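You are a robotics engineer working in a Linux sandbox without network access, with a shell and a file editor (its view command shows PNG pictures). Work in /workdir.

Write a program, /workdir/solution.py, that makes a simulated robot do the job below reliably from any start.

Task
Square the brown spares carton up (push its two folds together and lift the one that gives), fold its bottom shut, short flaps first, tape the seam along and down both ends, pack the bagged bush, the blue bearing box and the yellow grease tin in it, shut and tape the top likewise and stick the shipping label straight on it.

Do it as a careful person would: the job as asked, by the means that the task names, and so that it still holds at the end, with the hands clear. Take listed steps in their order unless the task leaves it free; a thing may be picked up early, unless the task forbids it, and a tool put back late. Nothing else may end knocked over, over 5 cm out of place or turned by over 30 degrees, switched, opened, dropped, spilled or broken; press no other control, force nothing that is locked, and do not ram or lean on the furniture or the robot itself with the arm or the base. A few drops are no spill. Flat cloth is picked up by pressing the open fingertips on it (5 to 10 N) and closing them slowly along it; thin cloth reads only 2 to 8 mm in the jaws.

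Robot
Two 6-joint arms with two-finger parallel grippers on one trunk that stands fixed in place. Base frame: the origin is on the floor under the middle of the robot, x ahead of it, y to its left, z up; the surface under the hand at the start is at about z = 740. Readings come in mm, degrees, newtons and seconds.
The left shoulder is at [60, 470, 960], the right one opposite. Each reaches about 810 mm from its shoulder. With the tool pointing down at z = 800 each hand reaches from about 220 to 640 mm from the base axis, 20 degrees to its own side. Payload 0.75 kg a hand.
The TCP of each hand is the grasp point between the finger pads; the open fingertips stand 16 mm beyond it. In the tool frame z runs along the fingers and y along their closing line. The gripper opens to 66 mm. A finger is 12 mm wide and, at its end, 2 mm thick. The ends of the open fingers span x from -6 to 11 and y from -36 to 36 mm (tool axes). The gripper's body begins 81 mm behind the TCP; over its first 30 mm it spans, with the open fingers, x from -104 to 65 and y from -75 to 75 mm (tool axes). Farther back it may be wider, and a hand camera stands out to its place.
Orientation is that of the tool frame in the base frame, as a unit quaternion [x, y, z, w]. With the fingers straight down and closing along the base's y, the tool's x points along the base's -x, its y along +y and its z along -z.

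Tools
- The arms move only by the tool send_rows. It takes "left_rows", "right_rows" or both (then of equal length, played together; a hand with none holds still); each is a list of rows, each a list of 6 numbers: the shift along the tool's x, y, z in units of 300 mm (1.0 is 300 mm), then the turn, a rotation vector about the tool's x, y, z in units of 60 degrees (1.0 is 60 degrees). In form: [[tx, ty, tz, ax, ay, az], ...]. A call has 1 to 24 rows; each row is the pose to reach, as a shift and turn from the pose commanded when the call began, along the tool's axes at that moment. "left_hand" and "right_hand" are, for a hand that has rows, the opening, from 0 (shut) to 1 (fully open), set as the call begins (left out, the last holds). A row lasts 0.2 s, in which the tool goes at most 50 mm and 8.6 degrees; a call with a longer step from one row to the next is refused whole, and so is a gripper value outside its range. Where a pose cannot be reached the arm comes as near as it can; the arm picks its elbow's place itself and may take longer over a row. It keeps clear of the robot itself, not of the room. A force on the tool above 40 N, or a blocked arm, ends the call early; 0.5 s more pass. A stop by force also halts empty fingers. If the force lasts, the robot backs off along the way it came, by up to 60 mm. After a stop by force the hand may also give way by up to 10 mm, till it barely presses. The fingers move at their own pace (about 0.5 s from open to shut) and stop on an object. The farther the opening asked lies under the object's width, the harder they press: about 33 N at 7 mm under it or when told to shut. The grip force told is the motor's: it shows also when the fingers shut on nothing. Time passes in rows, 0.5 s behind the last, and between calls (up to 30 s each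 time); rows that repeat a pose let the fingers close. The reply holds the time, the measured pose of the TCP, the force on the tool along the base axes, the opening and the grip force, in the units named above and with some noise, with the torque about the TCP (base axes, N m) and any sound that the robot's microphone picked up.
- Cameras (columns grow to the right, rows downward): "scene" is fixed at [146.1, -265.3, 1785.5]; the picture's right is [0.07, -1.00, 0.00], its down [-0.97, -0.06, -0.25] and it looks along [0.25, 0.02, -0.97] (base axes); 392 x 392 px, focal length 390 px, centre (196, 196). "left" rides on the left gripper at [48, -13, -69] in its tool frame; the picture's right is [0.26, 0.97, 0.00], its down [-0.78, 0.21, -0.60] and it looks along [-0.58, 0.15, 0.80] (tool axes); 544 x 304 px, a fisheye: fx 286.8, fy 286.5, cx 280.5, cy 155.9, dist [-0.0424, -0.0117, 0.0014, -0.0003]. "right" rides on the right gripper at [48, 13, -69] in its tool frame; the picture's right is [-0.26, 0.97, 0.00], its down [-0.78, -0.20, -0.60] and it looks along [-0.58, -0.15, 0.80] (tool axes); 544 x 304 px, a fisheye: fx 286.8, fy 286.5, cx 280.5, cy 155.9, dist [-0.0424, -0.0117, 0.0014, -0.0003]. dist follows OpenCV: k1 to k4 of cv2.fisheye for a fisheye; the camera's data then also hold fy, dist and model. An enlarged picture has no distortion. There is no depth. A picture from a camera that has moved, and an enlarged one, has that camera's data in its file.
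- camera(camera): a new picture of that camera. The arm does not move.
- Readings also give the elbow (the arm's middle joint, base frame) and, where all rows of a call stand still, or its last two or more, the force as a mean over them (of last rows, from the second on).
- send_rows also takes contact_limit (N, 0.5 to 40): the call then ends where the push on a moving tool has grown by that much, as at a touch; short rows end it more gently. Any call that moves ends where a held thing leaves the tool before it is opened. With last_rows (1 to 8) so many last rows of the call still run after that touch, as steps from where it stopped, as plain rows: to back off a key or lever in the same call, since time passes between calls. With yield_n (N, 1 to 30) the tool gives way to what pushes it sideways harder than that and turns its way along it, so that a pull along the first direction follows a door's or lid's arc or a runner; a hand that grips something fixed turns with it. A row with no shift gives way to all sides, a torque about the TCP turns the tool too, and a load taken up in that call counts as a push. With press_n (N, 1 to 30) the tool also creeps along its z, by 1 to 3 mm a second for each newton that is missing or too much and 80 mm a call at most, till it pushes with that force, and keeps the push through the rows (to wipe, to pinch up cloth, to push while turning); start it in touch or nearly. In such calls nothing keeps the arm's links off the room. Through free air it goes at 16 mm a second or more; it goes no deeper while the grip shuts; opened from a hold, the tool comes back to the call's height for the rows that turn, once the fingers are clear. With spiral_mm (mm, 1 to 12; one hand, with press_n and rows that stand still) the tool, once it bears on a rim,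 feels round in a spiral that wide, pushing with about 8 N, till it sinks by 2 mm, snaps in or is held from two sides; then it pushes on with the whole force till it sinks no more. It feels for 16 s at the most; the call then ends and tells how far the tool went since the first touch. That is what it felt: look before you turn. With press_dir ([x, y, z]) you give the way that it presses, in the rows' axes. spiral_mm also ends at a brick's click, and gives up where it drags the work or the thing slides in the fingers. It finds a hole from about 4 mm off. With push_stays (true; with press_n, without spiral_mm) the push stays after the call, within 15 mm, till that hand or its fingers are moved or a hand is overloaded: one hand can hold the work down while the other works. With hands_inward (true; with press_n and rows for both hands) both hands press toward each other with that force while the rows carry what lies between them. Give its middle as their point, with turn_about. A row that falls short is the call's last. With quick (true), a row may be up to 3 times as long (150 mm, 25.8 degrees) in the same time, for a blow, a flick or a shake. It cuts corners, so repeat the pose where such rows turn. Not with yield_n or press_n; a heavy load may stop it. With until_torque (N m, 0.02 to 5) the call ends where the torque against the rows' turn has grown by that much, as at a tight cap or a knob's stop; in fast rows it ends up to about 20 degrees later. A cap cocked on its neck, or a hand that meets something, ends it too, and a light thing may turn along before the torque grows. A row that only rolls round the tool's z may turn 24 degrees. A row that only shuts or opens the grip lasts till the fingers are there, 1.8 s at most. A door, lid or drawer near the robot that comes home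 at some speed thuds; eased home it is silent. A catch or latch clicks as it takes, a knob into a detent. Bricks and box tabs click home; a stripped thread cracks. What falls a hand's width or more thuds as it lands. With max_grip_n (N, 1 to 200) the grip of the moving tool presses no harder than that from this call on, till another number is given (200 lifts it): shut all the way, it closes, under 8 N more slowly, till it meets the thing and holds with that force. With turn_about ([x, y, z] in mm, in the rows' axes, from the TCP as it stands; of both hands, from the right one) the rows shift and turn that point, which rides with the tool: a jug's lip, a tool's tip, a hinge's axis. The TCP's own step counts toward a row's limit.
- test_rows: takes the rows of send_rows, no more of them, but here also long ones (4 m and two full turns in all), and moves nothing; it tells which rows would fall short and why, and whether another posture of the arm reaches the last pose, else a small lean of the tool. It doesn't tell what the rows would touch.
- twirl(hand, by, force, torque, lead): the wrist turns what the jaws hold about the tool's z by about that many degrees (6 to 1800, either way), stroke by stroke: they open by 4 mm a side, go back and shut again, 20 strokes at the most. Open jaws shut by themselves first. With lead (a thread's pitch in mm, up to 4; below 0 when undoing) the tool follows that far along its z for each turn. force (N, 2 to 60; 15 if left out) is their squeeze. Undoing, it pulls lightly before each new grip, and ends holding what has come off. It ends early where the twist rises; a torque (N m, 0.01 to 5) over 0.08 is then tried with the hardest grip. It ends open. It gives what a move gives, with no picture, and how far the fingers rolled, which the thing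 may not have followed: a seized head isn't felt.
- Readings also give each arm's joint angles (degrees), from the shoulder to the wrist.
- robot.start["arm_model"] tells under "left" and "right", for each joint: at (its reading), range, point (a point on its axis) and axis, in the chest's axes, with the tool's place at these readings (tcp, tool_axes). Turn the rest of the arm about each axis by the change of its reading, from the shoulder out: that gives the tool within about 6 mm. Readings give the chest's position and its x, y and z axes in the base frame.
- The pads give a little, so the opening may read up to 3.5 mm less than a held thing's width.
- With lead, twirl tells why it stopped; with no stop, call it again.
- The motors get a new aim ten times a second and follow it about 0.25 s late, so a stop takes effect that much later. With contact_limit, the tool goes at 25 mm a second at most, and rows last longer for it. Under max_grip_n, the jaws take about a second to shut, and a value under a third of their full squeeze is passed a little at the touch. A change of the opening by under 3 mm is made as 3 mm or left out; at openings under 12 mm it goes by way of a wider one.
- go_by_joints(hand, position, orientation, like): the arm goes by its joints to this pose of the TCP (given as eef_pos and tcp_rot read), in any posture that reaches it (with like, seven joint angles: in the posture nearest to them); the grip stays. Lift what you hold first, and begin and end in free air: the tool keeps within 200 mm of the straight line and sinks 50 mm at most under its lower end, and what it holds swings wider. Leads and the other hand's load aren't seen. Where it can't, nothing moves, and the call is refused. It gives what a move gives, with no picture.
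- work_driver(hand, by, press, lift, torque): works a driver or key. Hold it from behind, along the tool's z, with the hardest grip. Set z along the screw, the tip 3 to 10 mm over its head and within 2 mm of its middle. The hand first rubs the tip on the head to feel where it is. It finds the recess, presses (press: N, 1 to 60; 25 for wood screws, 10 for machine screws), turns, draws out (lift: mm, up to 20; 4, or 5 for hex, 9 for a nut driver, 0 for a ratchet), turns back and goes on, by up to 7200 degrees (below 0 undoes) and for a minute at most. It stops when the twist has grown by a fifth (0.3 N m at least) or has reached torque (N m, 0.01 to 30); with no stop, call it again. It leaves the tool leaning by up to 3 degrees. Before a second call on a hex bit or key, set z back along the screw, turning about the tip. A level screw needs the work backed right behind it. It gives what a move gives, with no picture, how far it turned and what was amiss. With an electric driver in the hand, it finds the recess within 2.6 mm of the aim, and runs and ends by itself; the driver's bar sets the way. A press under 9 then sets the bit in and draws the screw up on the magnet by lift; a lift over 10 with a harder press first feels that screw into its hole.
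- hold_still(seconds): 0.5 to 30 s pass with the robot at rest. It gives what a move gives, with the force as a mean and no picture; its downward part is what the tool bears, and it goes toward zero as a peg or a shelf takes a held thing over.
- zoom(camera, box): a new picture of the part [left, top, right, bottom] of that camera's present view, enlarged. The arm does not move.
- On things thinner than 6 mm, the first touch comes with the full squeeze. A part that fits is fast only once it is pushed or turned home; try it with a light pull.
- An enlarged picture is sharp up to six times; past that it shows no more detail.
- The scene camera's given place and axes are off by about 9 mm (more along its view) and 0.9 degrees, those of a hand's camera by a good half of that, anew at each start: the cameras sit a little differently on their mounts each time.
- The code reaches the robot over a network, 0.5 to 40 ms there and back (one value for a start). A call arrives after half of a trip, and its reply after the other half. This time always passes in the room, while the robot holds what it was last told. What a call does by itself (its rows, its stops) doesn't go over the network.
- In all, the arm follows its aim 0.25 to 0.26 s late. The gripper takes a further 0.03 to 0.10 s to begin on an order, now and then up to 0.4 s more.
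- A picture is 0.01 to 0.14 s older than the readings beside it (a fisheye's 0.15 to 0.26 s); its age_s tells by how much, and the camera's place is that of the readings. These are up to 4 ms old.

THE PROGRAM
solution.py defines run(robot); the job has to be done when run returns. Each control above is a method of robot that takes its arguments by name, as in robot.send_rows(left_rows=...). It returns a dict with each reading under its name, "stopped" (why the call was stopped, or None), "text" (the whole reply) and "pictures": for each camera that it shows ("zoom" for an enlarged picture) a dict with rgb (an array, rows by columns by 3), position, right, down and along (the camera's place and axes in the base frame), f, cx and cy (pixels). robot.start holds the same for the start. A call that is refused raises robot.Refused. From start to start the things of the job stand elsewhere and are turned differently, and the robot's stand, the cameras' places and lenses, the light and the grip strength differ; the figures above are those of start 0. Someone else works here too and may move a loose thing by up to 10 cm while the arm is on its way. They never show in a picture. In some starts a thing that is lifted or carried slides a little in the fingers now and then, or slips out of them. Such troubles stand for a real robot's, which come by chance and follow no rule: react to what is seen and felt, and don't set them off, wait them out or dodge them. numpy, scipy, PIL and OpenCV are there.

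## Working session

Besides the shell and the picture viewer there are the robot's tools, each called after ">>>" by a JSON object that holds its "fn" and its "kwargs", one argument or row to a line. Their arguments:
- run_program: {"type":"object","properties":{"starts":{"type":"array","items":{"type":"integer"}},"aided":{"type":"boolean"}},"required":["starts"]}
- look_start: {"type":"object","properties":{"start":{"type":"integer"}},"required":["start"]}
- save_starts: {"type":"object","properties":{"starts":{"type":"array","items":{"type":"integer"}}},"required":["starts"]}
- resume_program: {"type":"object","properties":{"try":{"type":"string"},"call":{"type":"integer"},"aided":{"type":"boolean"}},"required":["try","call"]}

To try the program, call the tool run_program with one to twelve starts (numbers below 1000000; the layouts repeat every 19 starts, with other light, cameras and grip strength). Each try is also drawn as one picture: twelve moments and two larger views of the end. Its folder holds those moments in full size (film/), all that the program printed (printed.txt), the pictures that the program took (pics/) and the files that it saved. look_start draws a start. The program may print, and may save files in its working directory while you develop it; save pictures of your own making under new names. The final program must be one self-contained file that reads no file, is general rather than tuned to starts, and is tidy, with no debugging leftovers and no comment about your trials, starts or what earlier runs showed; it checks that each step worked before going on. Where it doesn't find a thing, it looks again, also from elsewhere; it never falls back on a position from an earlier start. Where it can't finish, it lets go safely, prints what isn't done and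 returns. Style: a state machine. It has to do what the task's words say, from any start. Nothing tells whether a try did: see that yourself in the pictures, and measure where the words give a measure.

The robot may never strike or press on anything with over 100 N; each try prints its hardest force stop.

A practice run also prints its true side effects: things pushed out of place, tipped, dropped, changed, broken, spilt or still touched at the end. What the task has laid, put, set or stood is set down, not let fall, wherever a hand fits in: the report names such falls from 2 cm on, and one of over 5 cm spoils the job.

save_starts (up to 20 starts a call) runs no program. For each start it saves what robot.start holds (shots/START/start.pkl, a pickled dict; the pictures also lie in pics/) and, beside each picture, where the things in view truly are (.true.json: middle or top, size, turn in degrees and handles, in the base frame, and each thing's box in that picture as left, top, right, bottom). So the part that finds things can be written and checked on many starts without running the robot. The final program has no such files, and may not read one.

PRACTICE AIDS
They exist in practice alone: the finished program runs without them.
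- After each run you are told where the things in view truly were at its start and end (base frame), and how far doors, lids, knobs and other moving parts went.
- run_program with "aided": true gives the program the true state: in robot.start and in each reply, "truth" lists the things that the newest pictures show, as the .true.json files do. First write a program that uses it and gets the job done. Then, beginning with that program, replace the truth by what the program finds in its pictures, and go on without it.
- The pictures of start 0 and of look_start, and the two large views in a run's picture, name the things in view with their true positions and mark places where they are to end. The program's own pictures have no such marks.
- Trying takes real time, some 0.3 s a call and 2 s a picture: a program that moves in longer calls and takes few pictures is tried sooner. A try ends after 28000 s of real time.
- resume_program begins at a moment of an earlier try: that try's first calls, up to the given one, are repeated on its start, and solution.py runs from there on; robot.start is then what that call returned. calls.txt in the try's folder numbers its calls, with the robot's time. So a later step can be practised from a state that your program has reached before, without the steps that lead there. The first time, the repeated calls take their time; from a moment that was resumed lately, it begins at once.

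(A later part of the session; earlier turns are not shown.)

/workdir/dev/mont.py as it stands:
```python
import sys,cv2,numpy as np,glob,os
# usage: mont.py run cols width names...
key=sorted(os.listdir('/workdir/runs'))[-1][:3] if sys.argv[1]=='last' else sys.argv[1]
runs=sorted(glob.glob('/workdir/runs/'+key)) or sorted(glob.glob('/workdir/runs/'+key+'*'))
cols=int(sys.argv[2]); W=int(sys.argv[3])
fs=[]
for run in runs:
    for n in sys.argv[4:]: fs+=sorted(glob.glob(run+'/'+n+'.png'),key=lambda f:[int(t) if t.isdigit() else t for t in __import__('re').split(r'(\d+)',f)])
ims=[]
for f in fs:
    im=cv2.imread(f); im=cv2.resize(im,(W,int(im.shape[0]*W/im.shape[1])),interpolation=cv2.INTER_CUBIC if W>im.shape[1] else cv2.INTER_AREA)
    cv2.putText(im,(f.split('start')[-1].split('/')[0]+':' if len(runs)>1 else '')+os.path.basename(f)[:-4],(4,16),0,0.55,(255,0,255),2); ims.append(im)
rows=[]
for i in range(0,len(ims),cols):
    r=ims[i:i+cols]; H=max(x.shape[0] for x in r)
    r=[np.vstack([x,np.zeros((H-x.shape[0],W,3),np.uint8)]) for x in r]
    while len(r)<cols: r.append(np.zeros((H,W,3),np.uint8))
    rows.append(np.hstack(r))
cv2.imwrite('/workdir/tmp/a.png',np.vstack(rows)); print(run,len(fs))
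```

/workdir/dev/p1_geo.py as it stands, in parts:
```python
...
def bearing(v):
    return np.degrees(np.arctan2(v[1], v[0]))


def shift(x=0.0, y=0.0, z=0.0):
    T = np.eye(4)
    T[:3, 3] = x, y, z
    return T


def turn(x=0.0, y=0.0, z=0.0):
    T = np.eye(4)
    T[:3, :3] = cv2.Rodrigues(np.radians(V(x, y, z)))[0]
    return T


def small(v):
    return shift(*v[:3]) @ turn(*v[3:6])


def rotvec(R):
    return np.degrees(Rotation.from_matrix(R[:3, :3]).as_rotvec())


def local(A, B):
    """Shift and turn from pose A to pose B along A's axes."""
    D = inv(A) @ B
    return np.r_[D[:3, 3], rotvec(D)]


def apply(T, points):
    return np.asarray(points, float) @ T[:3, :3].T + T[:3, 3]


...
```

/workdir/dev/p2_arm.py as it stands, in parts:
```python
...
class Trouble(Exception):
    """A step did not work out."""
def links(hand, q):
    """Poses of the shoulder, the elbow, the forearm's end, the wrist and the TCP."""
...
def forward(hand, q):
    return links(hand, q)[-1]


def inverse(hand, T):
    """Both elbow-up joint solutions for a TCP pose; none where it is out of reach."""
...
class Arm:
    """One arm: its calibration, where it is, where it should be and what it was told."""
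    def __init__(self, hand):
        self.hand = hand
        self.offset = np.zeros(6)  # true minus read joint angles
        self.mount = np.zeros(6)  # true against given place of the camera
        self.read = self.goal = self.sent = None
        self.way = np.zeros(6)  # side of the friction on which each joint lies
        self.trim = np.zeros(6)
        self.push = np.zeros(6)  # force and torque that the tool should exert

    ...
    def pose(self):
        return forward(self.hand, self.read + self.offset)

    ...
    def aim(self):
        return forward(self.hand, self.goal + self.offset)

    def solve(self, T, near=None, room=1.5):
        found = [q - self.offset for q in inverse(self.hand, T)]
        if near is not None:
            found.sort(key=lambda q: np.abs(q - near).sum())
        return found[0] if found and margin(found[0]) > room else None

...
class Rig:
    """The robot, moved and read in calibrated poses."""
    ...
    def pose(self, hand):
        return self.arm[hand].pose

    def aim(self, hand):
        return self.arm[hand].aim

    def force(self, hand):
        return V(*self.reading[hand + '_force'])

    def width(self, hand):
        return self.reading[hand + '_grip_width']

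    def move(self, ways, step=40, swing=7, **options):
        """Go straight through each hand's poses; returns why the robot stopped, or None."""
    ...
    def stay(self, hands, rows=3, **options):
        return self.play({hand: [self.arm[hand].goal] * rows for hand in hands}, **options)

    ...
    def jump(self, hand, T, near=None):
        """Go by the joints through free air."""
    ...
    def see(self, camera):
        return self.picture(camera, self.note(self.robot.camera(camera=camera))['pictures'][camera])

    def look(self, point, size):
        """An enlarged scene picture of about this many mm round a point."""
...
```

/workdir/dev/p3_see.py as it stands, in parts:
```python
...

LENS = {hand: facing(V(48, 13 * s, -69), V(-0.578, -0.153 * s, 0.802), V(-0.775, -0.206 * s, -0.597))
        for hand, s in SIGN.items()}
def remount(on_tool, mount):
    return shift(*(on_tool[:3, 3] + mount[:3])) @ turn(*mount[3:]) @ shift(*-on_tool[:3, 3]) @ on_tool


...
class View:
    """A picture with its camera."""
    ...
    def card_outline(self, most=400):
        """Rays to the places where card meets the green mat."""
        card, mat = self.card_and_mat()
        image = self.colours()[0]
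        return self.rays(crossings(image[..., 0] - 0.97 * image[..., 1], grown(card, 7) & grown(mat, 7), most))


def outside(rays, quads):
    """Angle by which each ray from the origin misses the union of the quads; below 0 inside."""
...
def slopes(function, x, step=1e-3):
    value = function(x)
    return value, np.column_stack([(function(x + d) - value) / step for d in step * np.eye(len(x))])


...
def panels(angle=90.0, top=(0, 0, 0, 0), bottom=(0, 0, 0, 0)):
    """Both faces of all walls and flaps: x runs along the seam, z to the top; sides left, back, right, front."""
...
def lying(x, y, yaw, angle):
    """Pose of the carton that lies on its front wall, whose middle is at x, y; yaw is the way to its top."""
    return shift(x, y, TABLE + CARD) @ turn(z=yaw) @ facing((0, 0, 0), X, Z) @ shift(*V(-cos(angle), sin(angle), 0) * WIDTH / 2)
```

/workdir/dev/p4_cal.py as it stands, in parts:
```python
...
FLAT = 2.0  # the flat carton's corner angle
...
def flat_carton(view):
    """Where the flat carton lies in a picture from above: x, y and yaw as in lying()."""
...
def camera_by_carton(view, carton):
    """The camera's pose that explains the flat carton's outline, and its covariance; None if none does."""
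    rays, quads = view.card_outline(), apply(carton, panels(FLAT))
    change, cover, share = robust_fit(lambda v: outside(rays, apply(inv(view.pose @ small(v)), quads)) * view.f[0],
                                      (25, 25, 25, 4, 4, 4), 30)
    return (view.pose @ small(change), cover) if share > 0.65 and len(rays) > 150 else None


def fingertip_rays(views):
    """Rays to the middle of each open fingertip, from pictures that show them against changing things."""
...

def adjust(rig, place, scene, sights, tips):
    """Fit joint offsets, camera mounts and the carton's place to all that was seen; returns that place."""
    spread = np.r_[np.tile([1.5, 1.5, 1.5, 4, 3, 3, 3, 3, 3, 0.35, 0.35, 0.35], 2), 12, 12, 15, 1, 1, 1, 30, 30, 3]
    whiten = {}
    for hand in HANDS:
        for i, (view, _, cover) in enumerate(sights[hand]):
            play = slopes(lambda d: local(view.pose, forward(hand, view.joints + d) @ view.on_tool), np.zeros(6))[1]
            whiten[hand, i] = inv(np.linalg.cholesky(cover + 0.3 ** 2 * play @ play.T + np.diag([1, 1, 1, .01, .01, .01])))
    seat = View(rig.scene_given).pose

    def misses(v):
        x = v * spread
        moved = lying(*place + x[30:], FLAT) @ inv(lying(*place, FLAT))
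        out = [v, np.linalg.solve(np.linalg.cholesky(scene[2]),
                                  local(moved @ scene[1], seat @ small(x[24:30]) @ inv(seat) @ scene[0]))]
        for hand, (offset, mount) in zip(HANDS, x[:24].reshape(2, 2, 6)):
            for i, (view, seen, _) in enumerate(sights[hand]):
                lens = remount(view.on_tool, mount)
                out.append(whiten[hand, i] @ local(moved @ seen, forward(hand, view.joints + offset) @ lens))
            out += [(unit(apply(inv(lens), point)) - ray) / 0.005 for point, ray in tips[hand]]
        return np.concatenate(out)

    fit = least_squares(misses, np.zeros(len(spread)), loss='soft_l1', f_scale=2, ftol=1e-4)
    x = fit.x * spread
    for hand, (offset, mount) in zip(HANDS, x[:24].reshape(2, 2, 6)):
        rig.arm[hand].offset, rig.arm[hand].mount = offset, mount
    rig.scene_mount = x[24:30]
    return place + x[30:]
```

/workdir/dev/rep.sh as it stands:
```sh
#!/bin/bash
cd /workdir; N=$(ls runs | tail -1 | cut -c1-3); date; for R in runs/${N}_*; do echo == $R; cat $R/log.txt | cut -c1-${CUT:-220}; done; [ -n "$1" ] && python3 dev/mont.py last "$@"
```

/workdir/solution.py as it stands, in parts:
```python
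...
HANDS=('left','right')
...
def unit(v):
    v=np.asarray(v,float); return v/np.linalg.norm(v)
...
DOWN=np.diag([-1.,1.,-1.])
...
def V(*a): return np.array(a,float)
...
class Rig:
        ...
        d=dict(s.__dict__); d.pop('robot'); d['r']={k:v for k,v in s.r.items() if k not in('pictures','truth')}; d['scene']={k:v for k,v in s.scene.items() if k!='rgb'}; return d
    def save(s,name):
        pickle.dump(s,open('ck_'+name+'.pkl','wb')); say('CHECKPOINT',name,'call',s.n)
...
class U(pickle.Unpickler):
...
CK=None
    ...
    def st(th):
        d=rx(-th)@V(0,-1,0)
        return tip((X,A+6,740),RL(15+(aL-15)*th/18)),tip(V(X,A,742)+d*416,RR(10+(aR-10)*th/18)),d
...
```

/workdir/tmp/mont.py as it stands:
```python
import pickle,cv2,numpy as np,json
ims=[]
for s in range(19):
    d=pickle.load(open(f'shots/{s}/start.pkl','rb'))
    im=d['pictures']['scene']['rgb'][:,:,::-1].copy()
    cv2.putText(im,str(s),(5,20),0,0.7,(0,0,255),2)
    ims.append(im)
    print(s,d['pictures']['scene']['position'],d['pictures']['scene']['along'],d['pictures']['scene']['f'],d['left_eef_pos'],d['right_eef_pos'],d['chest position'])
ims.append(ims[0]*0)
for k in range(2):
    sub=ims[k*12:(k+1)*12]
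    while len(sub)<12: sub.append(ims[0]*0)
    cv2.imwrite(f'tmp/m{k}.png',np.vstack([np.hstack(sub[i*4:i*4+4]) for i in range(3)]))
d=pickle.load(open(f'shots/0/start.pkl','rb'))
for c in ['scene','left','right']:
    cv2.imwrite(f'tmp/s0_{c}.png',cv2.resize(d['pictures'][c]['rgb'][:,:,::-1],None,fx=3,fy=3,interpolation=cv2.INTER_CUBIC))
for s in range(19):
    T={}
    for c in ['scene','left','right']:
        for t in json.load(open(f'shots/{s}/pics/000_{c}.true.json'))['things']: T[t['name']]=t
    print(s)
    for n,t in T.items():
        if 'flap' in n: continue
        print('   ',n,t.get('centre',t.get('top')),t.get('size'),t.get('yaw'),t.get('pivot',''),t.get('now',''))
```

```bash
cd /workdir; python3 - <<'E'
s=open('dev/p2_arm.py').read()
s=s.replace('''        self.mount = np.zeros(6)  # true against given place of the camera
''','''        self.base = np.zeros(3)  # true minus given place of the shoulder
        self.mount = np.zeros(6)  # true against given place of the camera
''')
s=s.replace("return forward(self.hand, self.read + self.offset)","return shift(*self.base) @ forward(self.hand, self.read + self.offset)")
s=s.replace("return forward(self.hand, self.goal + self.offset)","return shift(*self.base) @ forward(self.hand, self.goal + self.offset)")
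s=s.replace("for q in inverse(self.hand, T)]","for q in inverse(self.hand, shift(*-self.base) @ T)]")
open('dev/p2_arm.py','w').write(s)
s=open('dev/p4_cal.py').read()
a=s.index('def adjust')
s=s[:a]+'''def adjust(rig, place, scene, sights, tips):
    """Fit the arms' errors, the cameras' mounts and the carton's place to all that was seen; returns that place."""
    arm_spread = [1.5, 1, 1, 4, 3, 3, 3, 3, 3, 0.35, 0.35, 0.35, 4, 4, 3]
    spread = V(*arm_spread, *arm_spread, 12, 12, 15, 1, 1, 1, 30, 30, 3)
    whiten = {}
    for hand in HANDS:
        for i, (view, _, cover) in enumerate(sights[hand]):
            play = slopes(lambda d: local(view.pose, forward(hand, view.joints + d) @ view.on_tool), np.zeros(6))[1]
            whiten[hand, i] = inv(np.linalg.cholesky(cover + 0.04 * play @ play.T + np.diag([1, 1, 1, .01, .01, .01])))
    seat = View(rig.scene_given).pose

    def misses(v):
        x = v * spread
        moved = lying(*place + x[36:], FLAT) @ inv(lying(*place, FLAT))
        out = [v, np.linalg.solve(np.linalg.cholesky(scene[2]),
                                  local(moved @ scene[1], seat @ small(x[30:36]) @ inv(seat) @ scene[0]))]
        for hand, errors in zip(HANDS, x[:30].reshape(2, -1)):
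            offset, mount, base = np.split(errors, [6, 12])
            for i, (view, seen, _) in enumerate(sights[hand]):
                lens = remount(view.on_tool, mount)
                expected = shift(*base) @ forward(hand, view.joints + offset) @ lens
                out.append(whiten[hand, i] @ local(moved @ seen, expected))
            out += [(unit(apply(inv(remount(LENS[hand], mount)), point)) - ray) / 0.005 for point, ray in tips[hand]]
        return np.concatenate(out)

    fit = least_squares(misses, np.zeros(len(spread)), loss='soft_l1', f_scale=2, ftol=1e-3)
    x = fit.x * spread
    for hand, errors in zip(HANDS, x[:30].reshape(2, -1)):
        rig.arm[hand].offset, rig.arm[hand].mount, rig.arm[hand].base = np.split(errors, [6, 12])
    rig.scene_mount = x[30:36]
    return place + x[36:], fit.cost


def viewpoints(arm, target, count=7):
    """Poses in widely different postures from which the hand's camera sees the target."""
    chance, found = np.random.default_rng(0), []
    for _ in range(900):
        lean, side, roll, distance = chance.uniform([0, 0, -130, 280], [55, 360, 130, 380])
        T = turn(lean * cos(side), lean * sin(side)) @ turn(z=roll) @ DOWN
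        sight = T[:3, :3] @ unit(LENS[arm.hand][:3, 2] + V(0.25, 0, 0.1))
        T[:3, 3] = target - sight * distance - apply(T, LENS[arm.hand][:3, 3])
        q = arm.solve(T, room=8)
        if q is not None and sight[2] < -0.6 and q[4] > 15 and T[2, 3] > 910 and 250 < T[0, 3] < 500:
            wrist = links(arm.hand, q)[2][:3, 3]
            if wrist[2] > 1030 and wrist[0] > 200:
                found.append((q, T))
    chosen = found[:1]
    while 0 < len(chosen) < min(count, len(found)):
        chosen.append(max(found, key=lambda c: min(norm((c[0] - q) * V(2, 2, 2, 1, 1, 0.5)) for q, _ in chosen)))
    return [T for _, T in sorted(chosen, key=lambda c: c[0][5])]


PARK = {'left': shift(280, 470, 1050) @ DOWN, 'right': shift(170, -720, 1050) @ DOWN}


def calibrate(rig):
    """Learn how the arms and cameras truly sit; returns the flat carton's place."""
    for arm in rig.arm.values():
        arm.offset, arm.mount, arm.base = np.zeros(6), np.zeros(6), np.zeros(3)
    rig.scene_mount = np.zeros(6)
    for hand in HANDS:
        rig.jump(hand, PARK[hand])
    place = flat_carton(rig.see('scene'))
    if place is None:
        raise Trouble('the flat carton is not in view')
    middle = lying(*place, FLAT)[:3, 3]
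    view = rig.look(middle, 600)
    place = flat_carton(view)
    scene = place is not None and camera_by_carton(view, lying(*place, FLAT))
    if not scene:
        raise Trouble('the carton does not look flat')
    sights, tips = {}, {}
    for hand in HANDS:
        views = []
        for T in viewpoints(rig.arm[hand], middle):
            rig.jump(hand, T)
            rig.stay([hand], 1)
            views.append(rig.see(hand))
        rig.jump(hand, PARK[hand])
        fits = [camera_by_carton(v, lying(*place, FLAT)) for v in views]
        sights[hand] = [(v, *fit) for v, fit in zip(views, fits) if fit]
        if len(sights[hand]) < 5:
            raise Trouble(f'the {hand} camera did not make out the carton')
        tips[hand] = fingertip_rays(views)
    again = flat_carton(rig.look(middle, 600))
    if again is None or norm(again - place) > 2:
        raise Trouble('the carton was moved')
    place, cost = adjust(rig, place, (view.pose, *scene), sights, tips)
    say('CAL', place, 'cost', round(cost), [(len(sights[h]), len(tips[h])) for h in HANDS], *[np.r_[a.offset, a.base, a.mount[:3]] for a in rig.arm.values()])  # DEV
    return place

'''
open('dev/p4_cal.py','w').write(s)
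s=open('dev/p3_see.py').read()
s=s.replace("V(48, 13 * s, -69)","V(47.8, 12.8 * s, -69.4)")
open('dev/p3_see.py','w').write(s)
E
cat > dev/harness.py <<'E'

# ================= DEV HARNESS
import pickle, base64, traceback, time
np.set_printoptions(precision=1, suppress=True, linewidth=250)
LOG=open('log.txt','w')
def say(*a): print(*a,file=LOG,flush=True)
class Spy:
    def __init__(s,robot,n=0): s.r=robot; s.n=n; s.start=robot.start; s.Refused=robot.Refused; s.truth={t['name']:t for t in robot.start.get('truth') or []}; s.fresh=[]; s.raw=[]; s.t=0
    def __getattr__(s,k):
        f=getattr(s.r,k)
        def call(**kw):
            s.n+=1
            r=f(**kw); s.t=r.get('t',s.t); s.text=r.get('text')
            if r.get('truth'): s.fresh=r['truth']; s.truth.update({t['name']:t for t in r['truth']})
            if r.get('stopped'): say('  STOP #%d'%s.n,r['stopped'][:160])
            for key in r:
                if 'sound' in key and r[key]: say('  SOUND #%d'%s.n,r[key])
            return r
        return call
def pack(o):
    if isinstance(o,(Arm,View)): return ('@',type(o).__name__,pack(o.__dict__))
    if isinstance(o,dict): return {k:pack(v) for k,v in o.items() if k not in('robot','rig')}
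    return o
def unpack(o):
    if isinstance(o,tuple) and len(o)==3 and isinstance(o[0],str) and o[0]=='@':
        x=globals()[o[1]].__new__(globals()[o[1]]); x.__dict__.update(unpack(o[2])); return x
    if isinstance(o,dict): return {k:unpack(v) for k,v in o.items()}
    return o
def save(g,name,state=None):
    pickle.dump((g.robot.n,pack(g.__dict__),pack(state)),open('ck_'+name+'.pkl','wb')); say('CHECKPOINT',name,'call',g.robot.n,'t',g.robot.t)
def begin(robot):
    """returns rig, state (None when starting afresh)"""
    if CK:
        here=V(*robot.start['left_eef_pos'],*robot.start['right_eef_pos'])
        cks=[pickle.loads(base64.b64decode(c)) for c in CK]
        far=lambda c:norm(V(*c[1]['reading']['left_eef_pos'],*c[1]['reading']['right_eef_pos'])-here)
        c=min(cks,key=far)
        if far(c)<5:
            g=Rig.__new__(Rig); g.__dict__.update(unpack(c[1])); g.robot=Spy(robot,c[0]); return g,unpack(c[2])
    return Rig(Spy(robot)),None
def show(g,tag='',hands=HANDS):
    for h in hands:
        P,A=g.pose(h),g.aim(h)
        say(f'#{g.robot.n} {tag} {h[0]} p',P[:3,3].round().astype(int),'e',P[:3,3]-A[:3,3],rotvec(P@inv(A)),'F',g.force(h).round().astype(int),'w',g.width(h),'q',g.arm[h].read.round().astype(int))
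def keep(v,name):
    cv2.imwrite(name+'.png',v.rgb[:,:,::-1]); pickle.dump(pack(v),open(name+'.pkl','wb')); return v
def tr(g,tag=''):
    out=[]
    for t in sorted(g.robot.fresh,key=lambda t:t['name']):
        n=t['name'].replace('brown spares ','').replace('carton ','')
        if 'now' in t: out.append(''.join(w[0] for w in n.split())+f"={t['now']:.0f}")
        elif n in('carton',) or 'tape' in n: out.append(f"{n}@{V(*t['centre']).astype(int)} y{t.get('yaw')} t{t.get('tilt')}")
    say('   TRUTH',tag,' '.join(out))
def run(robot):
    try: main(*begin(robot))
    except Exception: say(traceback.format_exc()); print('EXC')
E
cat > dev/mk.sh <<'E'
#!/bin/bash
# mk.sh exp.py [checkpoint.pkl ...]
cd /workdir; cat dev/p[0-9]_*.py dev/harness.py > solution.py; X=$1; shift
echo "CK=[" >> solution.py; for c in "$@"; do echo "'$(base64 -w0 $c)'," >> solution.py; done; echo "]" >> solution.py
cat $X >> solution.py; python3 -m py_compile solution.py
E
cat > dev/e1.py <<'E'
def main(g,st):
    place=calibrate(g)
    keep(g.see('scene'),'park')
    T=g.robot.truth['brown spares carton']; say(T)
    save(g,'cal',dict(place=place))
E
dev/mk.sh dev/e1.py; cat > dev/lib.py <<'E'
import glob,pickle,json,time,os,sys
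for f in sorted(glob.glob('/workdir/dev/p[0-9]_*.py')): exec(compile(open(f).read(),f,'exec'))
np.set_printoptions(precision=1, suppress=True, linewidth=200)
say=print
h_=open('/workdir/dev/harness.py').read(); exec(h_[h_.index('def pack'):h_.index('def save')])
def load(f): return unpack(pickle.load(open(f,'rb')))
def truth(s):
    T={}
    for c in ('left','right','scene'): T.update({t['name']:t for t in json.load(open(f'/workdir/shots/{s}/pics/000_{c}.true.json'))['things']})
    return T
E
cat > dev/t1.py <<'E'
exec(open('/workdir/dev/lib.py').read())
for s in range(19):
    T=truth(s); c=T['brown spares carton']; p=V(*c['centre'][:2],c['yaw']+90)
    m=lying(*p,FLAT)[:3,3]
    def f(n):
        k=[t for nn,t in T.items() if n in nn and 'centre' in t]; return '%4d %4d %4d'%(*k[0]['centre'][:2],k[0]['yaw']) if k else '      -       '
    print('%2d'%s,'%4d %4d %3d'%tuple(p),'| gun',f('gun'),'| feeder',f('feeder'),'| leaf',f('leaflet'),'|',f('bush'),'|',f('bearing'),'|',f('grease'),[len(viewpoints(Arm(h),m)) for h in HANDS])
print(inverse('left',PARK['left']),inverse('right',PARK['right']))
E
python3 dev/t1.py
```

```text
 0  386 -213  11 | gun       -        | feeder  540   18  -75 | leaf  740 -391  -95 |  295   28  -78 |  350  136 -157 |  474  160   13 [7, 7]Traceback (most recent call last):
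  File "/workdir/dev/t1.py", line 3, in <module>
    T=truth(s); c=T['brown spares carton']; p=V(*c['centre'][:2],c['yaw']+90)
                  ~^^^^^^^^^^^^^^^^^^^^^^^
KeyError: 'brown spares carton'
```

```bash
cd /workdir; cat >> dev/lib.py <<'E'
def trueplace(T):
    for n,off in (('left wall',V(0,35)),('back wall',V(0,-170))):
        t=T.get('brown spares carton '+n)
        if t:
            yaw=bearing(-V(*t['axis'])); return V(*(V(*t['centre'][:2])-turn(z=yaw)[:2,:2]@off),yaw)
E
sed -i "s/c=T\['brown spares carton'\]; p=.*/p=trueplace(T)/" dev/t1.py; python3 dev/t1.py
```

```text
 0  386 -213  10 | gun       -        | feeder  540   18  -75 | leaf  740 -391  -95 |  295   28  -78 |  350  136 -157 |  474  160   13 [7, 7]
 1  406 -161 -20 | gun       -        | feeder  444   45  -91 | leaf  727 -214  -86 |  269  177    1 |  232  -16 -180 |  282   89 -171 [7, 7]
 2  353 -199  -9 | gun       -        | feeder  480    8  -93 | leaf  643 -319  -91 |  319  103  -63 |  318    8 -166 |  414  170 -103 [7, 7]
 3  420  -95   0 | gun       -        | feeder  576  130  -90 | leaf       -        |  327  292 -130 |  441  125  -31 |  447  219   13 [7, 7]
 4  343 -135   9 | gun  452 -519   20 | feeder  505  113 -104 | leaf       -        |  350  161 -141 |  393  317  -76 |  508  260 -148 [7, 7]
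 5  420 -195   0 | gun       -        | feeder  576   30  -90 | leaf       -        |  473  161  -51 |  450   46   78 |  334   78  122 [7, 7]
 6  370 -195   0 | gun       -        | feeder  526   30  -90 | leaf       -        |  402    0  -69 |  260   67 -171 |  333  157   83 [7, 7]
 7  420 -145   0 | gun  449 -566   10 | feeder  576   80  -90 | leaf       -        |  479   24    2 |  333  129   61 |  444  146   51 [7, 7]
 8  354 -274  12 | gun  445 -677   24 | feeder  512    1  -97 | leaf       -        |  329    3  -66 |  396  -95  105 |  284  150  -85 [2, 7]
 9  329 -168   5 | gun  348 -599   13 | feeder  525   42  -77 | leaf  691 -328  -96 |  343   62  -67 |  235   46  -34 |  375  186  -47 [7, 7]
10  470 -245   0 | gun       -        | feeder  626  -20  -90 | leaf       -        |  431   41  -36 |  551  107 -136 |  454  125  -27 [0, 7]
11  452 -193   1 | gun  489 -577   -6 | feeder  612   18  -71 | leaf       -        |  462   65  175 |  306   42 -150 |  328  162  -43 [7, 7]
12  277 -239   1 | gun       -        | feeder  403   31  -74 | leaf  620 -392  -91 |  275   37  -65 |  240  118  -20 |  332  224  155 [4, 7]
13  370 -145   0 | gun       -        | feeder  526   80  -90 | leaf       -        |  369  117  138 |  284  238 -159 |  261   49 -103 [7, 7]
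14  401 -237  -8 | gun       -        | feeder  565    8 -103 | leaf  787 -298  -92 |  594 -177   57 |  340   -8  168 |  468  214  127 [7, 7]
15  320  -45   0 | gun       -        | feeder  476  180  -90 | leaf       -        |  311  337   94 |  373  262 -104 |  337  143 -172 [7, 7]
16  390 -257   2 | gun  460 -621   30 | feeder  615  -60  -99 | leaf       -        |  390  -87   17 |  437   65   22 |  299  -51  149 [4, 7]
17  405 -204   8 | gun  435 -604    3 | feeder       -        | leaf  759 -300  -90 |  307  -25  156 |  303  199  -69 |  389   65   44 [7, 7]
18  380 -110  10 | gun       -        | feeder  558  122 -120 | leaf  723 -277 -101 |  367   85 -115 |  273  157 -152 |  394  191  133 [7, 7]
[array([ -0. , -26.4, 117.4,   0. ,  88.9,   0. ]), array([  -0. ,  -26.4,  117.4, -180. ,  -88.9, -180. ])] [array([-66.3, -16.2, 109.1,   0. ,  87.1, -66.3]), array([ -66.3,  -16.2,  109.1, -180. ,  -87.1,  113.7])]
```

```bash
cd /workdir; python3 - <<'E'
s=open('dev/p4_cal.py').read()
s=s.replace("for _ in range(900):","for _ in range(2000):").replace("[55, 360, 130, 380]","[65, 360, 130, 520]").replace("sight[2] < -0.6","sight[2] < -0.5")
s=s.replace("found.append((q, T))\n    chosen","found.append((q, T, distance))\n    found = [c[:2] for c in sorted(found, key=lambda c: c[2])[:35]]\n    chosen")
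open('dev/p4_cal.py','w').write(s)
E
time python3 dev/t1.py | awk '{print $1,$(NF-1),$NF}' | tr '\n' ';'; dev/mk.sh dev/e1.py
```

```text
0 [7, 7];1 [7, 7];2 [7, 7];3 [7, 7];4 [7, 7];5 [7, 7];6 [7, 7];7 [7, 7];8 [7, 7];9 [7, 7];10 [7, 7];11 [7, 7];12 [7, 7];13 [7, 7];14 [7, 7];15 [7, 7];16 [7, 7];17 [7, 7];18 [7, 7];[array([ -87.1, 113.7])];real	0m11.532s
user	0m11.626s
sys	0m0.067s
```

>>> {"fn": "run_program", "kwargs": {
  "starts": [13,7,10,15],
  "aided": true
}}

```text
start 13: the program ran to its end; ended at 53 s after 49 calls; force stops 0; side effects: none; picture: runs/009_start13/film.png
truly, at the start (base frame, mm): brown spares carton middle [370.0, -145.0, 742.0], turned -90.0 degrees; bagged bush middle [369.0, 117.0, 760.0], turned 138.0 degrees; brown spares carton inside top [325.0, -145.0, 828.0], turned -90.0 degrees; blue bearing box middle [284.0, 238.0, 751.0], turned -159.0 degrees; yellow grease tin middle [261.0, 49.0, 755.0], turned -103.0 degrees; shipping label middle [500.0, 80.0, 815.0], turned -90.0 degrees; label feeder middle [526.0, 80.0, 777.0], turned -90.0 degrees; brown spares carton left bottom flap middle [280.0, -110.0, 749.0], turned to 0.0 degrees (shut 90.0, open 0.0); brown spares carton left wall middle [370.0, -110.0, 749.0], turned to 2.0 degrees (shut 90.0, open 0.0); brown spares carton front bottom flap middle [276.0, -145.0, 742.0], turned to 0.0 degrees (shut 90.0, open 0.0); brown spares carton left top flap middle [460.0, -110.0, 749.0], turned to 0.0 degrees (shut 90.0, open 0.0); brown spares carton back bottom flap middle [276.0, -315.0, 752.0], turned to 0.0 degrees (shut 90.0, open 0.0); brown spares carton back wall middle [370.0, -315.0, 752.0], turned to 178.0 degrees (shut 90.0, open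 0.0); brown spares carton front top flap middle [464.0, -145.0, 742.0], turned to 0.0 degrees (shut 90.0, open 0.0); brown spares carton back top flap middle [464.0, -315.0, 752.0], turned to 0.0 degrees (shut 90.0, open 0.0)
truly, at the end (base frame, mm): bagged bush middle [369.0, 117.0, 760.0], turned 138.0 degrees; brown spares carton inside top [325.0, -145.0, 828.0], turned -90.0 degrees; blue bearing box middle [284.0, 238.0, 751.0], turned -159.0 degrees; yellow grease tin middle [261.0, 49.0, 755.0], turned -103.0 degrees; shipping label middle [500.0, 80.0, 815.0], turned -90.0 degrees; red tape gun middle [399.0, -566.0, 769.0], turned 10.0 degrees
truly, parts that move: brown spares carton left bottom flap turns from 90 (shut) to 0 (open) degrees: 0 at the start, 0 to 0 on the way, 0 at the end; brown spares carton left wall turns from 90 (shut) to 0 (open) degrees: 2 at the start, 2 to 2 on the way, 2 at the end; brown spares carton front bottom flap turns from 90 (shut) to 0 (open) degrees: 0 at the start, 0 to 0 on the way, 0 at the end; brown spares carton left top flap turns from 90 (shut) to 0 (open) degrees: 0 at the start, 0 to 0 on the way, 0 at the end; brown spares carton back bottom flap turns from 90 (shut) to 0 (open) degrees: 0 at the start, 0 to 0 on the way, 0 at the end; brown spares carton back wall turns from 90 (shut) to 0 (open) degrees: 178 at the start, 178 to 178 on the way, 178 at the end; brown spares carton front top flap turns from 90 (shut) to 0 (open) degrees: 0 at the start, 0 to 0 on the way, 0 at the end; brown spares carton back top flap turns from 90 (shut) to 0 (open) degrees: 0 at the start, 0 to 0 on the way, 0 at the end
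EXC

start 7: the program ran to its end; ended at 56 s after 50 calls; force stops 0; side effects: none; picture: runs/009_start7/film.png
truly, at the start (base frame, mm): brown spares carton middle [420.0, -145.0, 742.0], turned -90.0 degrees; bagged bush middle [479.0, 24.0, 760.0], turned 2.0 degrees; brown spares carton inside top [375.0, -145.0, 828.0], turned -90.0 degrees; blue bearing box middle [333.0, 129.0, 751.0], turned 61.0 degrees; yellow grease tin middle [444.0, 146.0, 755.0], turned 51.0 degrees; shipping label middle [550.0, 80.0, 815.0], turned -90.0 degrees; brown spares carton back bottom flap middle [326.0, -315.0, 752.0], turned to 0.0 degrees (shut 90.0, open 0.0); brown spares carton front bottom flap middle [326.0, -145.0, 742.0], turned to 0.0 degrees (shut 90.0, open 0.0); brown spares carton back wall middle [420.0, -315.0, 752.0], turned to 178.0 degrees (shut 90.0, open 0.0); brown spares carton left bottom flap middle [330.0, -110.0, 749.0], turned to 0.0 degrees (shut 90.0, open 0.0); brown spares carton left wall middle [420.0, -110.0, 749.0], turned to 2.0 degrees (shut 90.0, open 0.0); brown spares carton back top flap middle [514.0, -315.0, 752.0], turned to 0.0 degrees (shut 90.0, open 0.0); brown spares carton front top flap middle [514.0, -145.0, 742.0], turned to 0.0 degrees (shut 90.0, open 0.0); brown spares carton left top flap middle [510.0, -110.0, 749.0], turned to 0.0 degrees (shut 90.0, open 0.0); label feeder middle [576.0, 80.0, 777.0], turned -90.0 degrees; red tape gun middle [449.0, -566.0, 769.0], turned 10.0 degrees
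truly, at the end (base frame, mm): bagged bush middle [479.0, 24.0, 760.0], turned 2.0 degrees; brown spares carton inside top [375.0, -145.0, 828.0], turned -90.0 degrees; blue bearing box middle [333.0, 129.0, 751.0], turned 61.0 degrees; yellow grease tin middle [444.0, 146.0, 755.0], turned 51.0 degrees; shipping label middle [550.0, 80.0, 815.0], turned -90.0 degrees; red tape gun middle [449.0, -566.0, 769.0], turned 10.0 degrees
truly, parts that move: brown spares carton back bottom flap turns from 90 (shut) to 0 (open) degrees: 0 at the start, 0 to 0 on the way, 0 at the end; brown spares carton front bottom flap turns from 90 (shut) to 0 (open) degrees: 0 at the start, 0 to 0 on the way, 0 at the end; brown spares carton back wall turns from 90 (shut) to 0 (open) degrees: 178 at the start, 178 to 178 on the way, 178 at the end; brown spares carton left bottom flap turns from 90 (shut) to 0 (open) degrees: 0 at the start, 0 to 0 on the way, 0 at the end; brown spares carton left wall turns from 90 (shut) to 0 (open) degrees: 2 at the start, 2 to 2 on the way, 2 at the end; brown spares carton back top flap turns from 90 (shut) to 0 (open) degrees: 0 at the start, 0 to 0 on the way, 0 at the end; brown spares carton front top flap turns from 90 (shut) to 0 (open) degrees: 0 at the start, 0 to 0 on the way, 0 at the end; brown spares carton left top flap turns from 90 (shut) to 0 (open) degrees: 0 at the start, 0 to 0 on the way, 0 at the end

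start 10: the program ran to its end; ended at 55 s after 50 calls; force stops 0; side effects: none; picture: runs/009_start10/film.png
truly, at the start (base frame, mm): brown spares carton middle [470.0, -245.0, 742.0], turned -90.0 degrees; bagged bush middle [431.0, 41.0, 760.0], turned -36.0 degrees; brown spares carton inside top [425.0, -245.0, 828.0], turned -90.0 degrees; blue bearing box middle [551.0, 107.0, 751.0], turned -136.0 degrees; yellow grease tin middle [454.0, 125.0, 755.0], turned -27.0 degrees; shipping label middle [600.0, -20.0, 815.0], turned -90.0 degrees; brown spares carton front bottom flap middle [376.0, -245.0, 742.0], turned to 0.0 degrees (shut 90.0, open 0.0); brown spares carton left bottom flap middle [380.0, -210.0, 749.0], turned to 0.0 degrees (shut 90.0, open 0.0); brown spares carton back bottom flap middle [376.0, -415.0, 752.0], turned to 0.0 degrees (shut 90.0, open 0.0); brown spares carton left wall middle [470.0, -210.0, 749.0], turned to 2.0 degrees (shut 90.0, open 0.0); brown spares carton back wall middle [470.0, -415.0, 752.0], turned to 178.0 degrees (shut 90.0, open 0.0); brown spares carton left top flap middle [560.0, -210.0, 749.0], turned to 0.0 degrees (shut 90.0, open 0.0); brown spares carton front top flap middle [564.0, -245.0, 742.0], turned to 0.0 degrees (shut 90.0, open 0.0); brown spares carton back top flap middle [564.0, -415.0, 752.0], turned to 0.0 degrees (shut 90.0, open 0.0); label feeder middle [626.0, -20.0, 777.0], turned -90.0 degrees
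truly, at the end (base frame, mm): brown spares carton middle [470.0, -245.0, 742.0], turned -90.0 degrees; bagged bush middle [431.0, 41.0, 760.0], turned -36.0 degrees; brown spares carton inside top [425.0, -245.0, 828.0], turned -90.0 degrees; blue bearing box middle [551.0, 107.0, 751.0], turned -136.0 degrees; yellow grease tin middle [454.0, 125.0, 755.0], turned -27.0 degrees; shipping label middle [600.0, -20.0, 815.0], turned -90.0 degrees
truly, parts that move: brown spares carton front bottom flap turns from 90 (shut) to 0 (open) degrees: 0 at the start, 0 to 0 on the way, 0 at the end; brown spares carton left bottom flap turns from 90 (shut) to 0 (open) degrees: 0 at the start, 0 to 0 on the way, 0 at the end; brown spares carton back bottom flap turns from 90 (shut) to 0 (open) degrees: 0 at the start, 0 to 0 on the way, 0 at the end; brown spares carton left wall turns from 90 (shut) to 0 (open) degrees: 2 at the start, 2 to 2 on the way, 2 at the end; brown spares carton back wall turns from 90 (shut) to 0 (open) degrees: 178 at the start, 178 to 178 on the way, 178 at the end; brown spares carton left top flap turns from 90 (shut) to 0 (open) degrees: 0 at the start, 0 to 0 on the way, 0 at the end; brown spares carton front top flap turns from 90 (shut) to 0 (open) degrees: 0 at the start, 0 to 0 on the way, 0 at the end; brown spares carton back top flap turns from 90 (shut) to 0 (open) degrees: 0 at the start, 0 to 0 on the way, 0 at the end

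start 15: the program ran to its end; ended at 54 s after 50 calls; force stops 0; side effects: none; picture: runs/009_start15/film.png
truly, at the start (base frame, mm): brown spares carton middle [320.0, -45.0, 742.0], turned -90.0 degrees; bagged bush middle [311.0, 337.0, 760.0], turned 94.0 degrees; brown spares carton inside top [275.0, -45.0, 828.0], turned -90.0 degrees; blue bearing box middle [373.0, 262.0, 751.0], turned -104.0 degrees; yellow grease tin middle [337.0, 143.0, 755.0], turned -172.0 degrees; shipping label middle [450.0, 180.0, 815.0], turned -90.0 degrees; label feeder middle [476.0, 180.0, 777.0], turned -90.0 degrees; brown spares carton left wall middle [320.0, -10.0, 749.0], turned to 2.0 degrees (shut 90.0, open 0.0); brown spares carton left bottom flap middle [230.0, -10.0, 749.0], turned to 0.0 degrees (shut 90.0, open 0.0); brown spares carton front bottom flap middle [226.0, -45.0, 742.0], turned to 0.0 degrees (shut 90.0, open 0.0); brown spares carton left top flap middle [410.0, -10.0, 749.0], turned to 0.0 degrees (shut 90.0, open 0.0); brown spares carton front top flap middle [414.0, -45.0, 742.0], turned to 0.0 degrees (shut 90.0, open 0.0); brown spares carton back wall middle [320.0, -215.0, 752.0], turned to 178.0 degrees (shut 90.0, open 0.0); brown spares carton back bottom flap middle [226.0, -215.0, 752.0], turned to 0.0 degrees (shut 90.0, open 0.0); brown spares carton back top flap middle [414.0, -215.0, 752.0], turned to 0.0 degrees (shut 90.0, open 0.0)
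truly, at the end (base frame, mm): bagged bush middle [311.0, 337.0, 760.0], turned 94.0 degrees; brown spares carton inside top [275.0, -45.0, 828.0], turned -90.0 degrees; blue bearing box middle [373.0, 262.0, 751.0], turned -104.0 degrees; yellow grease tin middle [337.0, 143.0, 755.0], turned -172.0 degrees; shipping label middle [450.0, 180.0, 815.0], turned -90.0 degrees; red tape gun middle [349.0, -466.0, 769.0], turned 10.0 degrees; label feeder middle [476.0, 180.0, 777.0], turned -90.0 degrees
truly, parts that move: brown spares carton left wall turns from 90 (shut) to 0 (open) degrees: 2 at the start, 2 to 2 on the way, 2 at the end; brown spares carton left bottom flap turns from 90 (shut) to 0 (open) degrees: 0 at the start, 0 to 0 on the way, 0 at the end; brown spares carton front bottom flap turns from 90 (shut) to 0 (open) degrees: 0 at the start, 0 to 0 on the way, 0 at the end; brown spares carton left top flap turns from 90 (shut) to 0 (open) degrees: 0 at the start, 0 to 0 on the way, 0 at the end; brown spares carton front top flap turns from 90 (shut) to 0 (open) degrees: 0 at the start, 0 to 0 on the way, 0 at the end; brown spares carton back wall turns from 90 (shut) to 0 (open) degrees: 178 at the start, 178 to 178 on the way, 178 at the end; brown spares carton back bottom flap turns from 90 (shut) to 0 (open) degrees: 0 at the start, 0 to 0 on the way, 0 at the end; brown spares carton back top flap turns from 90 (shut) to 0 (open) degrees: 0 at the start, 0 to 0 on the way, 0 at the end
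```

```bash
cd /workdir; dev/rep.sh 4 392 park
```

```text
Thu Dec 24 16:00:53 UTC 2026
== runs/009_start10
CAL [ 468.4 -249.4   -0.8] cost 20 [(7, 2), (7, 2)] [-0.  -0.  -0.2  1.6 -1.8 -2.  -1.   1.  -1.5  3.6  0.6  3.8] [ 0.3  0.  -0.  -2.   1.2 -3.9  0.8  0.1 -0.8  0.   1.3 -1.8]
{'name': 'brown spares carton', 'centre': [470.0, -245.0, 742.0], 'size': [240.0, 101.0, 4.0], 'yaw': -90.0, 'tilt': 0, 'foot_top_z': [740.0, 743.0]}
CHECKPOINT cal call 50 t 50.1
== runs/009_start13
Traceback (most recent call last):
  File "solution.py", line 662, in run
    try: main(*begin(robot))
         ~~~~^^^^^^^^^^^^^^^
  File "solution.py", line 667, in main
    place=calibrate(g)
  File "solution.py", line 603, in calibrate
    raise Trouble('the carton was moved')
<run_path>.Trouble: the carton was moved

== runs/009_start15
CAL [324.6 -45.   -0.3] cost 28 [(7, 2), (7, 2)] [ 0.1  0.  -0.5  1.2 -1.6  0.6 -0.8  1.5 -1.9  0.5  0.3 -4.3] [-0.6  0.  -0.7  1.9  0.  -4.3 -0.9 -1.7 -1.3  0.4  1.3 -0.5]
{'name': 'brown spares carton', 'centre': [320.0, -45.0, 742.0], 'size': [240.0, 101.0, 4.0], 'yaw': -90.0, 'tilt': 0, 'foot_top_z': [740.0, 743.0]}
CHECKPOINT cal call 50 t 50.8
== runs/009_start7
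CAL [ 421.6 -146.8   -0.1] cost 16 [(6, 2), (7, 2)] [-2.5 -1.   0.6  7.6 -1.4  1.1  0.7  1.5 -1.5 -0.5  3.3  1. ] [ 0.2 -0.2  0.4 -0.8 -1.   2.5 -0.6 -0.5 -0.3 -0.9 -1.8 -1.4]
{'name': 'brown spares carton', 'centre': [420.0, -145.0, 742.0], 'size': [240.0, 101.0, 4.0], 'yaw': -90.0, 'tilt': 0, 'foot_top_z': [740.0, 743.0]}
CHECKPOINT cal call 50 t 53.2
/workdir/runs/009_start7 3
```

View /workdir/tmp/a.png

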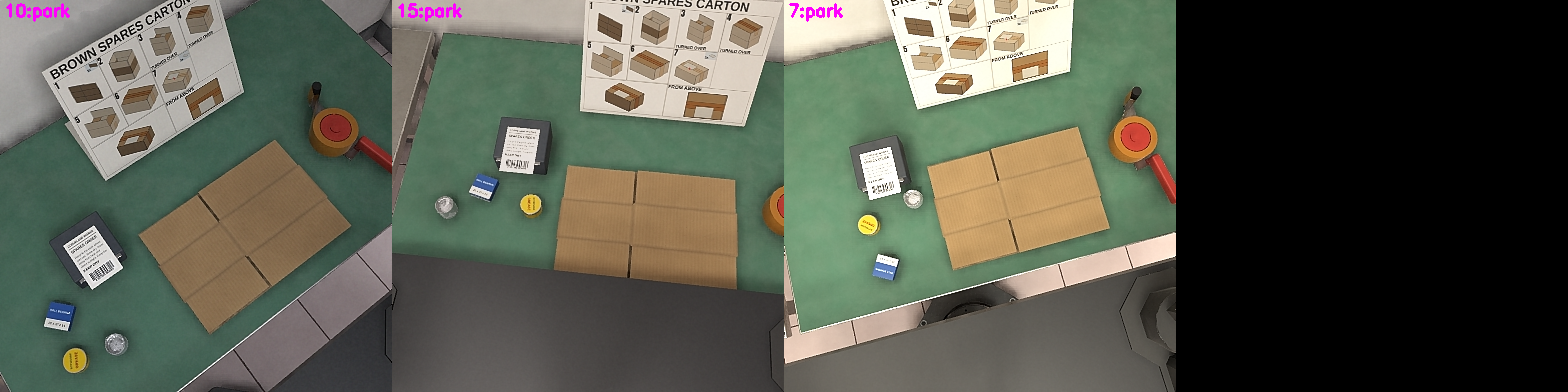

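```bash
cd /workdir; python3 - <<'E'
s=open('dev/p4_cal.py').read()
s=s.replace('''    again = flat_carton(rig.look(middle, 600))
    if again is None or norm(again - place) > 2:
''','''    again = outside(rig.look(middle, 600).card_outline(), apply(inv(scene[0]) @ lying(*place, FLAT), panels(FLAT)))
    if np.mean(np.abs(again) < 0.002) < 0.6:
''')
open('dev/p4_cal.py','w').write(s)
E
cat > dev/e2.py <<'E'
def phi(g,F):
    g.look(F[:3,3],500); t={t['name']:t for t in g.robot.fresh}
    l=t.get('brown spares carton left wall'); b=t.get('brown spares carton back wall')
    return (l and (l['now'],l['centre']), b and (b['now'],b['centre']))
def main(g,st):
    x,y,yaw=st['place']; F=shift(x,y,TABLE)@turn(z=yaw)
    def L(y,z,a): return F@shift(0,y,z)@turn(x=-a)@turn(z=-90)@DOWN@shift(x=2)@TIP
    def R(y,z,a): return F@shift(0,y,z)@turn(x=a)@turn(z=90)@DOWN@shift(x=2)@TIP
    def corner(h): return apply(inv(F)@g.pose(h),V(-2,0,16))
    g.jump('left',L(140,150,20)); g.jump('right',R(-310,150,0))
    g.move({'left':L(132,30,22),'right':R(-302,30,0)},grip={'left':40,'right':40})
    for aL,aR,Fq in ((22,0,14),(28,0,14),(22,0,22),(35,0,22),(22,30,22)):
        g.move({'left':L(132,18,aL),'right':R(-302,18,aR)})
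        g.move({'left':L(132,-8,aL)},contact_limit=5,step=3); zl=corner('left')[2]
        g.move({'right':R(-302,-8,aR)},contact_limit=5,step=3); zr=corner('right')[2]
        say('VAR',aL,aR,Fq,'touch',zl-10*sin(aL),zr-10*sin(aR))
        g.move({'left':L(132,zl+.5,aL),'right':R(-302,zr+3,aR)})
        g.move({'left':L(120,zl,aL),'right':R(-290,zr+3,aR)},step=4,push={'left':V(0,-4,-3),'right':V(0,4,0)})
        g.stay(HANDS,4,push={'left':V(0,-Fq,-3),'right':V(0,Fq,0)})
        say('  squeezed',corner('left'),corner('right'),g.force('left'),g.force('right'))
        g.move({'right':R(-289,zr+3+28,aR),'left':L(120,zl,aL)},step=3)
        say('  lifted',corner('left'),corner('right'),g.force('left'),g.force('right'),phi(g,F))
        g.move({'right':R(-290,zr+4,aR),'left':L(120,zl,aL)},step=6,push={'left':V(0,-4,-3),'right':V(0,4,0)})
        g.move({'left':L(132,zl+3,aL),'right':R(-302,zr+4,aR)},push={'left':V(0,0,0),'right':V(0,0,0)},step=6)
        say('  after',phi(g,F))
E
dev/mk.sh dev/e2.py runs/009_start15/ck_cal.pkl; tail -3 runs/009_start15/calls.txt
```

```text
48 50.8 s go_by_joints
49 51.4 s zoom
50 54.0 s camera
```

>>> {"fn": "resume_program", "kwargs": {
  "try": "009_start15",
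  "call": 50,
  "aided": true
}}

```text
start 15: the program ran to its end; ended at 128 s after 58 calls; force stops 0; side effects: none; picture: runs/010_start15/film.png
truly, at the start (base frame, mm): brown spares carton middle [320.0, -45.0, 742.0], turned -90.0 degrees; bagged bush middle [311.0, 337.0, 760.0], turned 94.0 degrees; brown spares carton inside top [275.0, -45.0, 828.0], turned -90.0 degrees; blue bearing box middle [373.0, 262.0, 751.0], turned -104.0 degrees; yellow grease tin middle [337.0, 143.0, 755.0], turned -172.0 degrees; shipping label middle [450.0, 180.0, 815.0], turned -90.0 degrees; label feeder middle [476.0, 180.0, 777.0], turned -90.0 degrees; brown spares carton left wall middle [320.0, -10.0, 749.0], turned to 2.0 degrees (shut 90.0, open 0.0); brown spares carton left bottom flap middle [230.0, -10.0, 749.0], turned to 0.0 degrees (shut 90.0, open 0.0); brown spares carton front bottom flap middle [226.0, -45.0, 742.0], turned to 0.0 degrees (shut 90.0, open 0.0); brown spares carton left top flap middle [410.0, -10.0, 749.0], turned to 0.0 degrees (shut 90.0, open 0.0); brown spares carton front top flap middle [414.0, -45.0, 742.0], turned to 0.0 degrees (shut 90.0, open 0.0); brown spares carton back wall middle [320.0, -215.0, 752.0], turned to 178.0 degrees (shut 90.0, open 0.0); brown spares carton back bottom flap middle [226.0, -215.0, 752.0], turned to 0.0 degrees (shut 90.0, open 0.0); brown spares carton back top flap middle [414.0, -215.0, 752.0], turned to 0.0 degrees (shut 90.0, open 0.0)
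truly, at the end (base frame, mm): brown spares carton middle [318.0, -15.0, 742.0], turned -89.0 degrees; bagged bush middle [311.0, 337.0, 760.0], turned 94.0 degrees; brown spares carton inside top [273.0, -16.0, 828.0], turned -89.0 degrees; blue bearing box middle [373.0, 262.0, 751.0], turned -104.0 degrees; yellow grease tin middle [337.0, 143.0, 755.0], turned -172.0 degrees; shipping label middle [450.0, 180.0, 815.0], turned -90.0 degrees; brown spares carton left wall middle [317.0, 20.0, 749.0], turned to 2.0 degrees (shut 90.0, open 0.0); red tape gun middle [349.0, -467.0, 769.0], turned 10.0 degrees; brown spares carton left top flap middle [407.0, 22.0, 749.0], turned to 0.0 degrees (shut 90.0, open 0.0); brown spares carton left bottom flap middle [227.0, 18.0, 749.0], turned to 0.0 degrees (shut 90.0, open 0.0); brown spares carton right wall middle [322.0, -220.0, 745.0], turned to 2.0 degrees (shut 90.0, open 0.0); brown spares carton front top flap middle [412.0, -13.0, 742.0], turned to 0.0 degrees (shut 90.0, open 0.0); brown spares carton front bottom flap middle [224.0, -17.0, 742.0], turned to 0.0 degrees (shut 90.0, open 0.0); brown spares carton right bottom flap middle [232.0, -222.0, 745.0], turned to -0.0 degrees (shut 90.0, open 0.0); brown spares carton back wall middle [321.0, -185.0, 752.0], turned to 178.0 degrees (shut 90.0, open 0.0); label feeder middle [476.0, 180.0, 777.0], turned -90.0 degrees
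truly, parts that move: brown spares carton left wall turns from 90 (shut) to 0 (open) degrees: 2 at the start, 2 to 2 on the way, 2 at the end; brown spares carton left bottom flap turns from 90 (shut) to 0 (open) degrees: 0 at the start, 0 to 0 on the way, 0 at the end; brown spares carton front bottom flap turns from 90 (shut) to 0 (open) degrees: 0 at the start, 0 to 0 on the way, 0 at the end; brown spares carton left top flap turns from 90 (shut) to 0 (open) degrees: 0 at the start, 0 to 0 on the way, 0 at the end; brown spares carton front top flap turns from 90 (shut) to 0 (open) degrees: 0 at the start, 0 to 0 on the way, 0 at the end; brown spares carton back wall turns from 90 (shut) to 0 (open) degrees: 178 at the start, 178 to 178 on the way, 178 at the end; brown spares carton back bottom flap turns from 90 (shut) to 0 (open) degrees: 0 at the start, 0 to 0 on the way, 0 at the end; brown spares carton back top flap turns from 90 (shut) to 0 (open) degrees: 0 at the start, 0 to 0 on the way, 0 at the end
```

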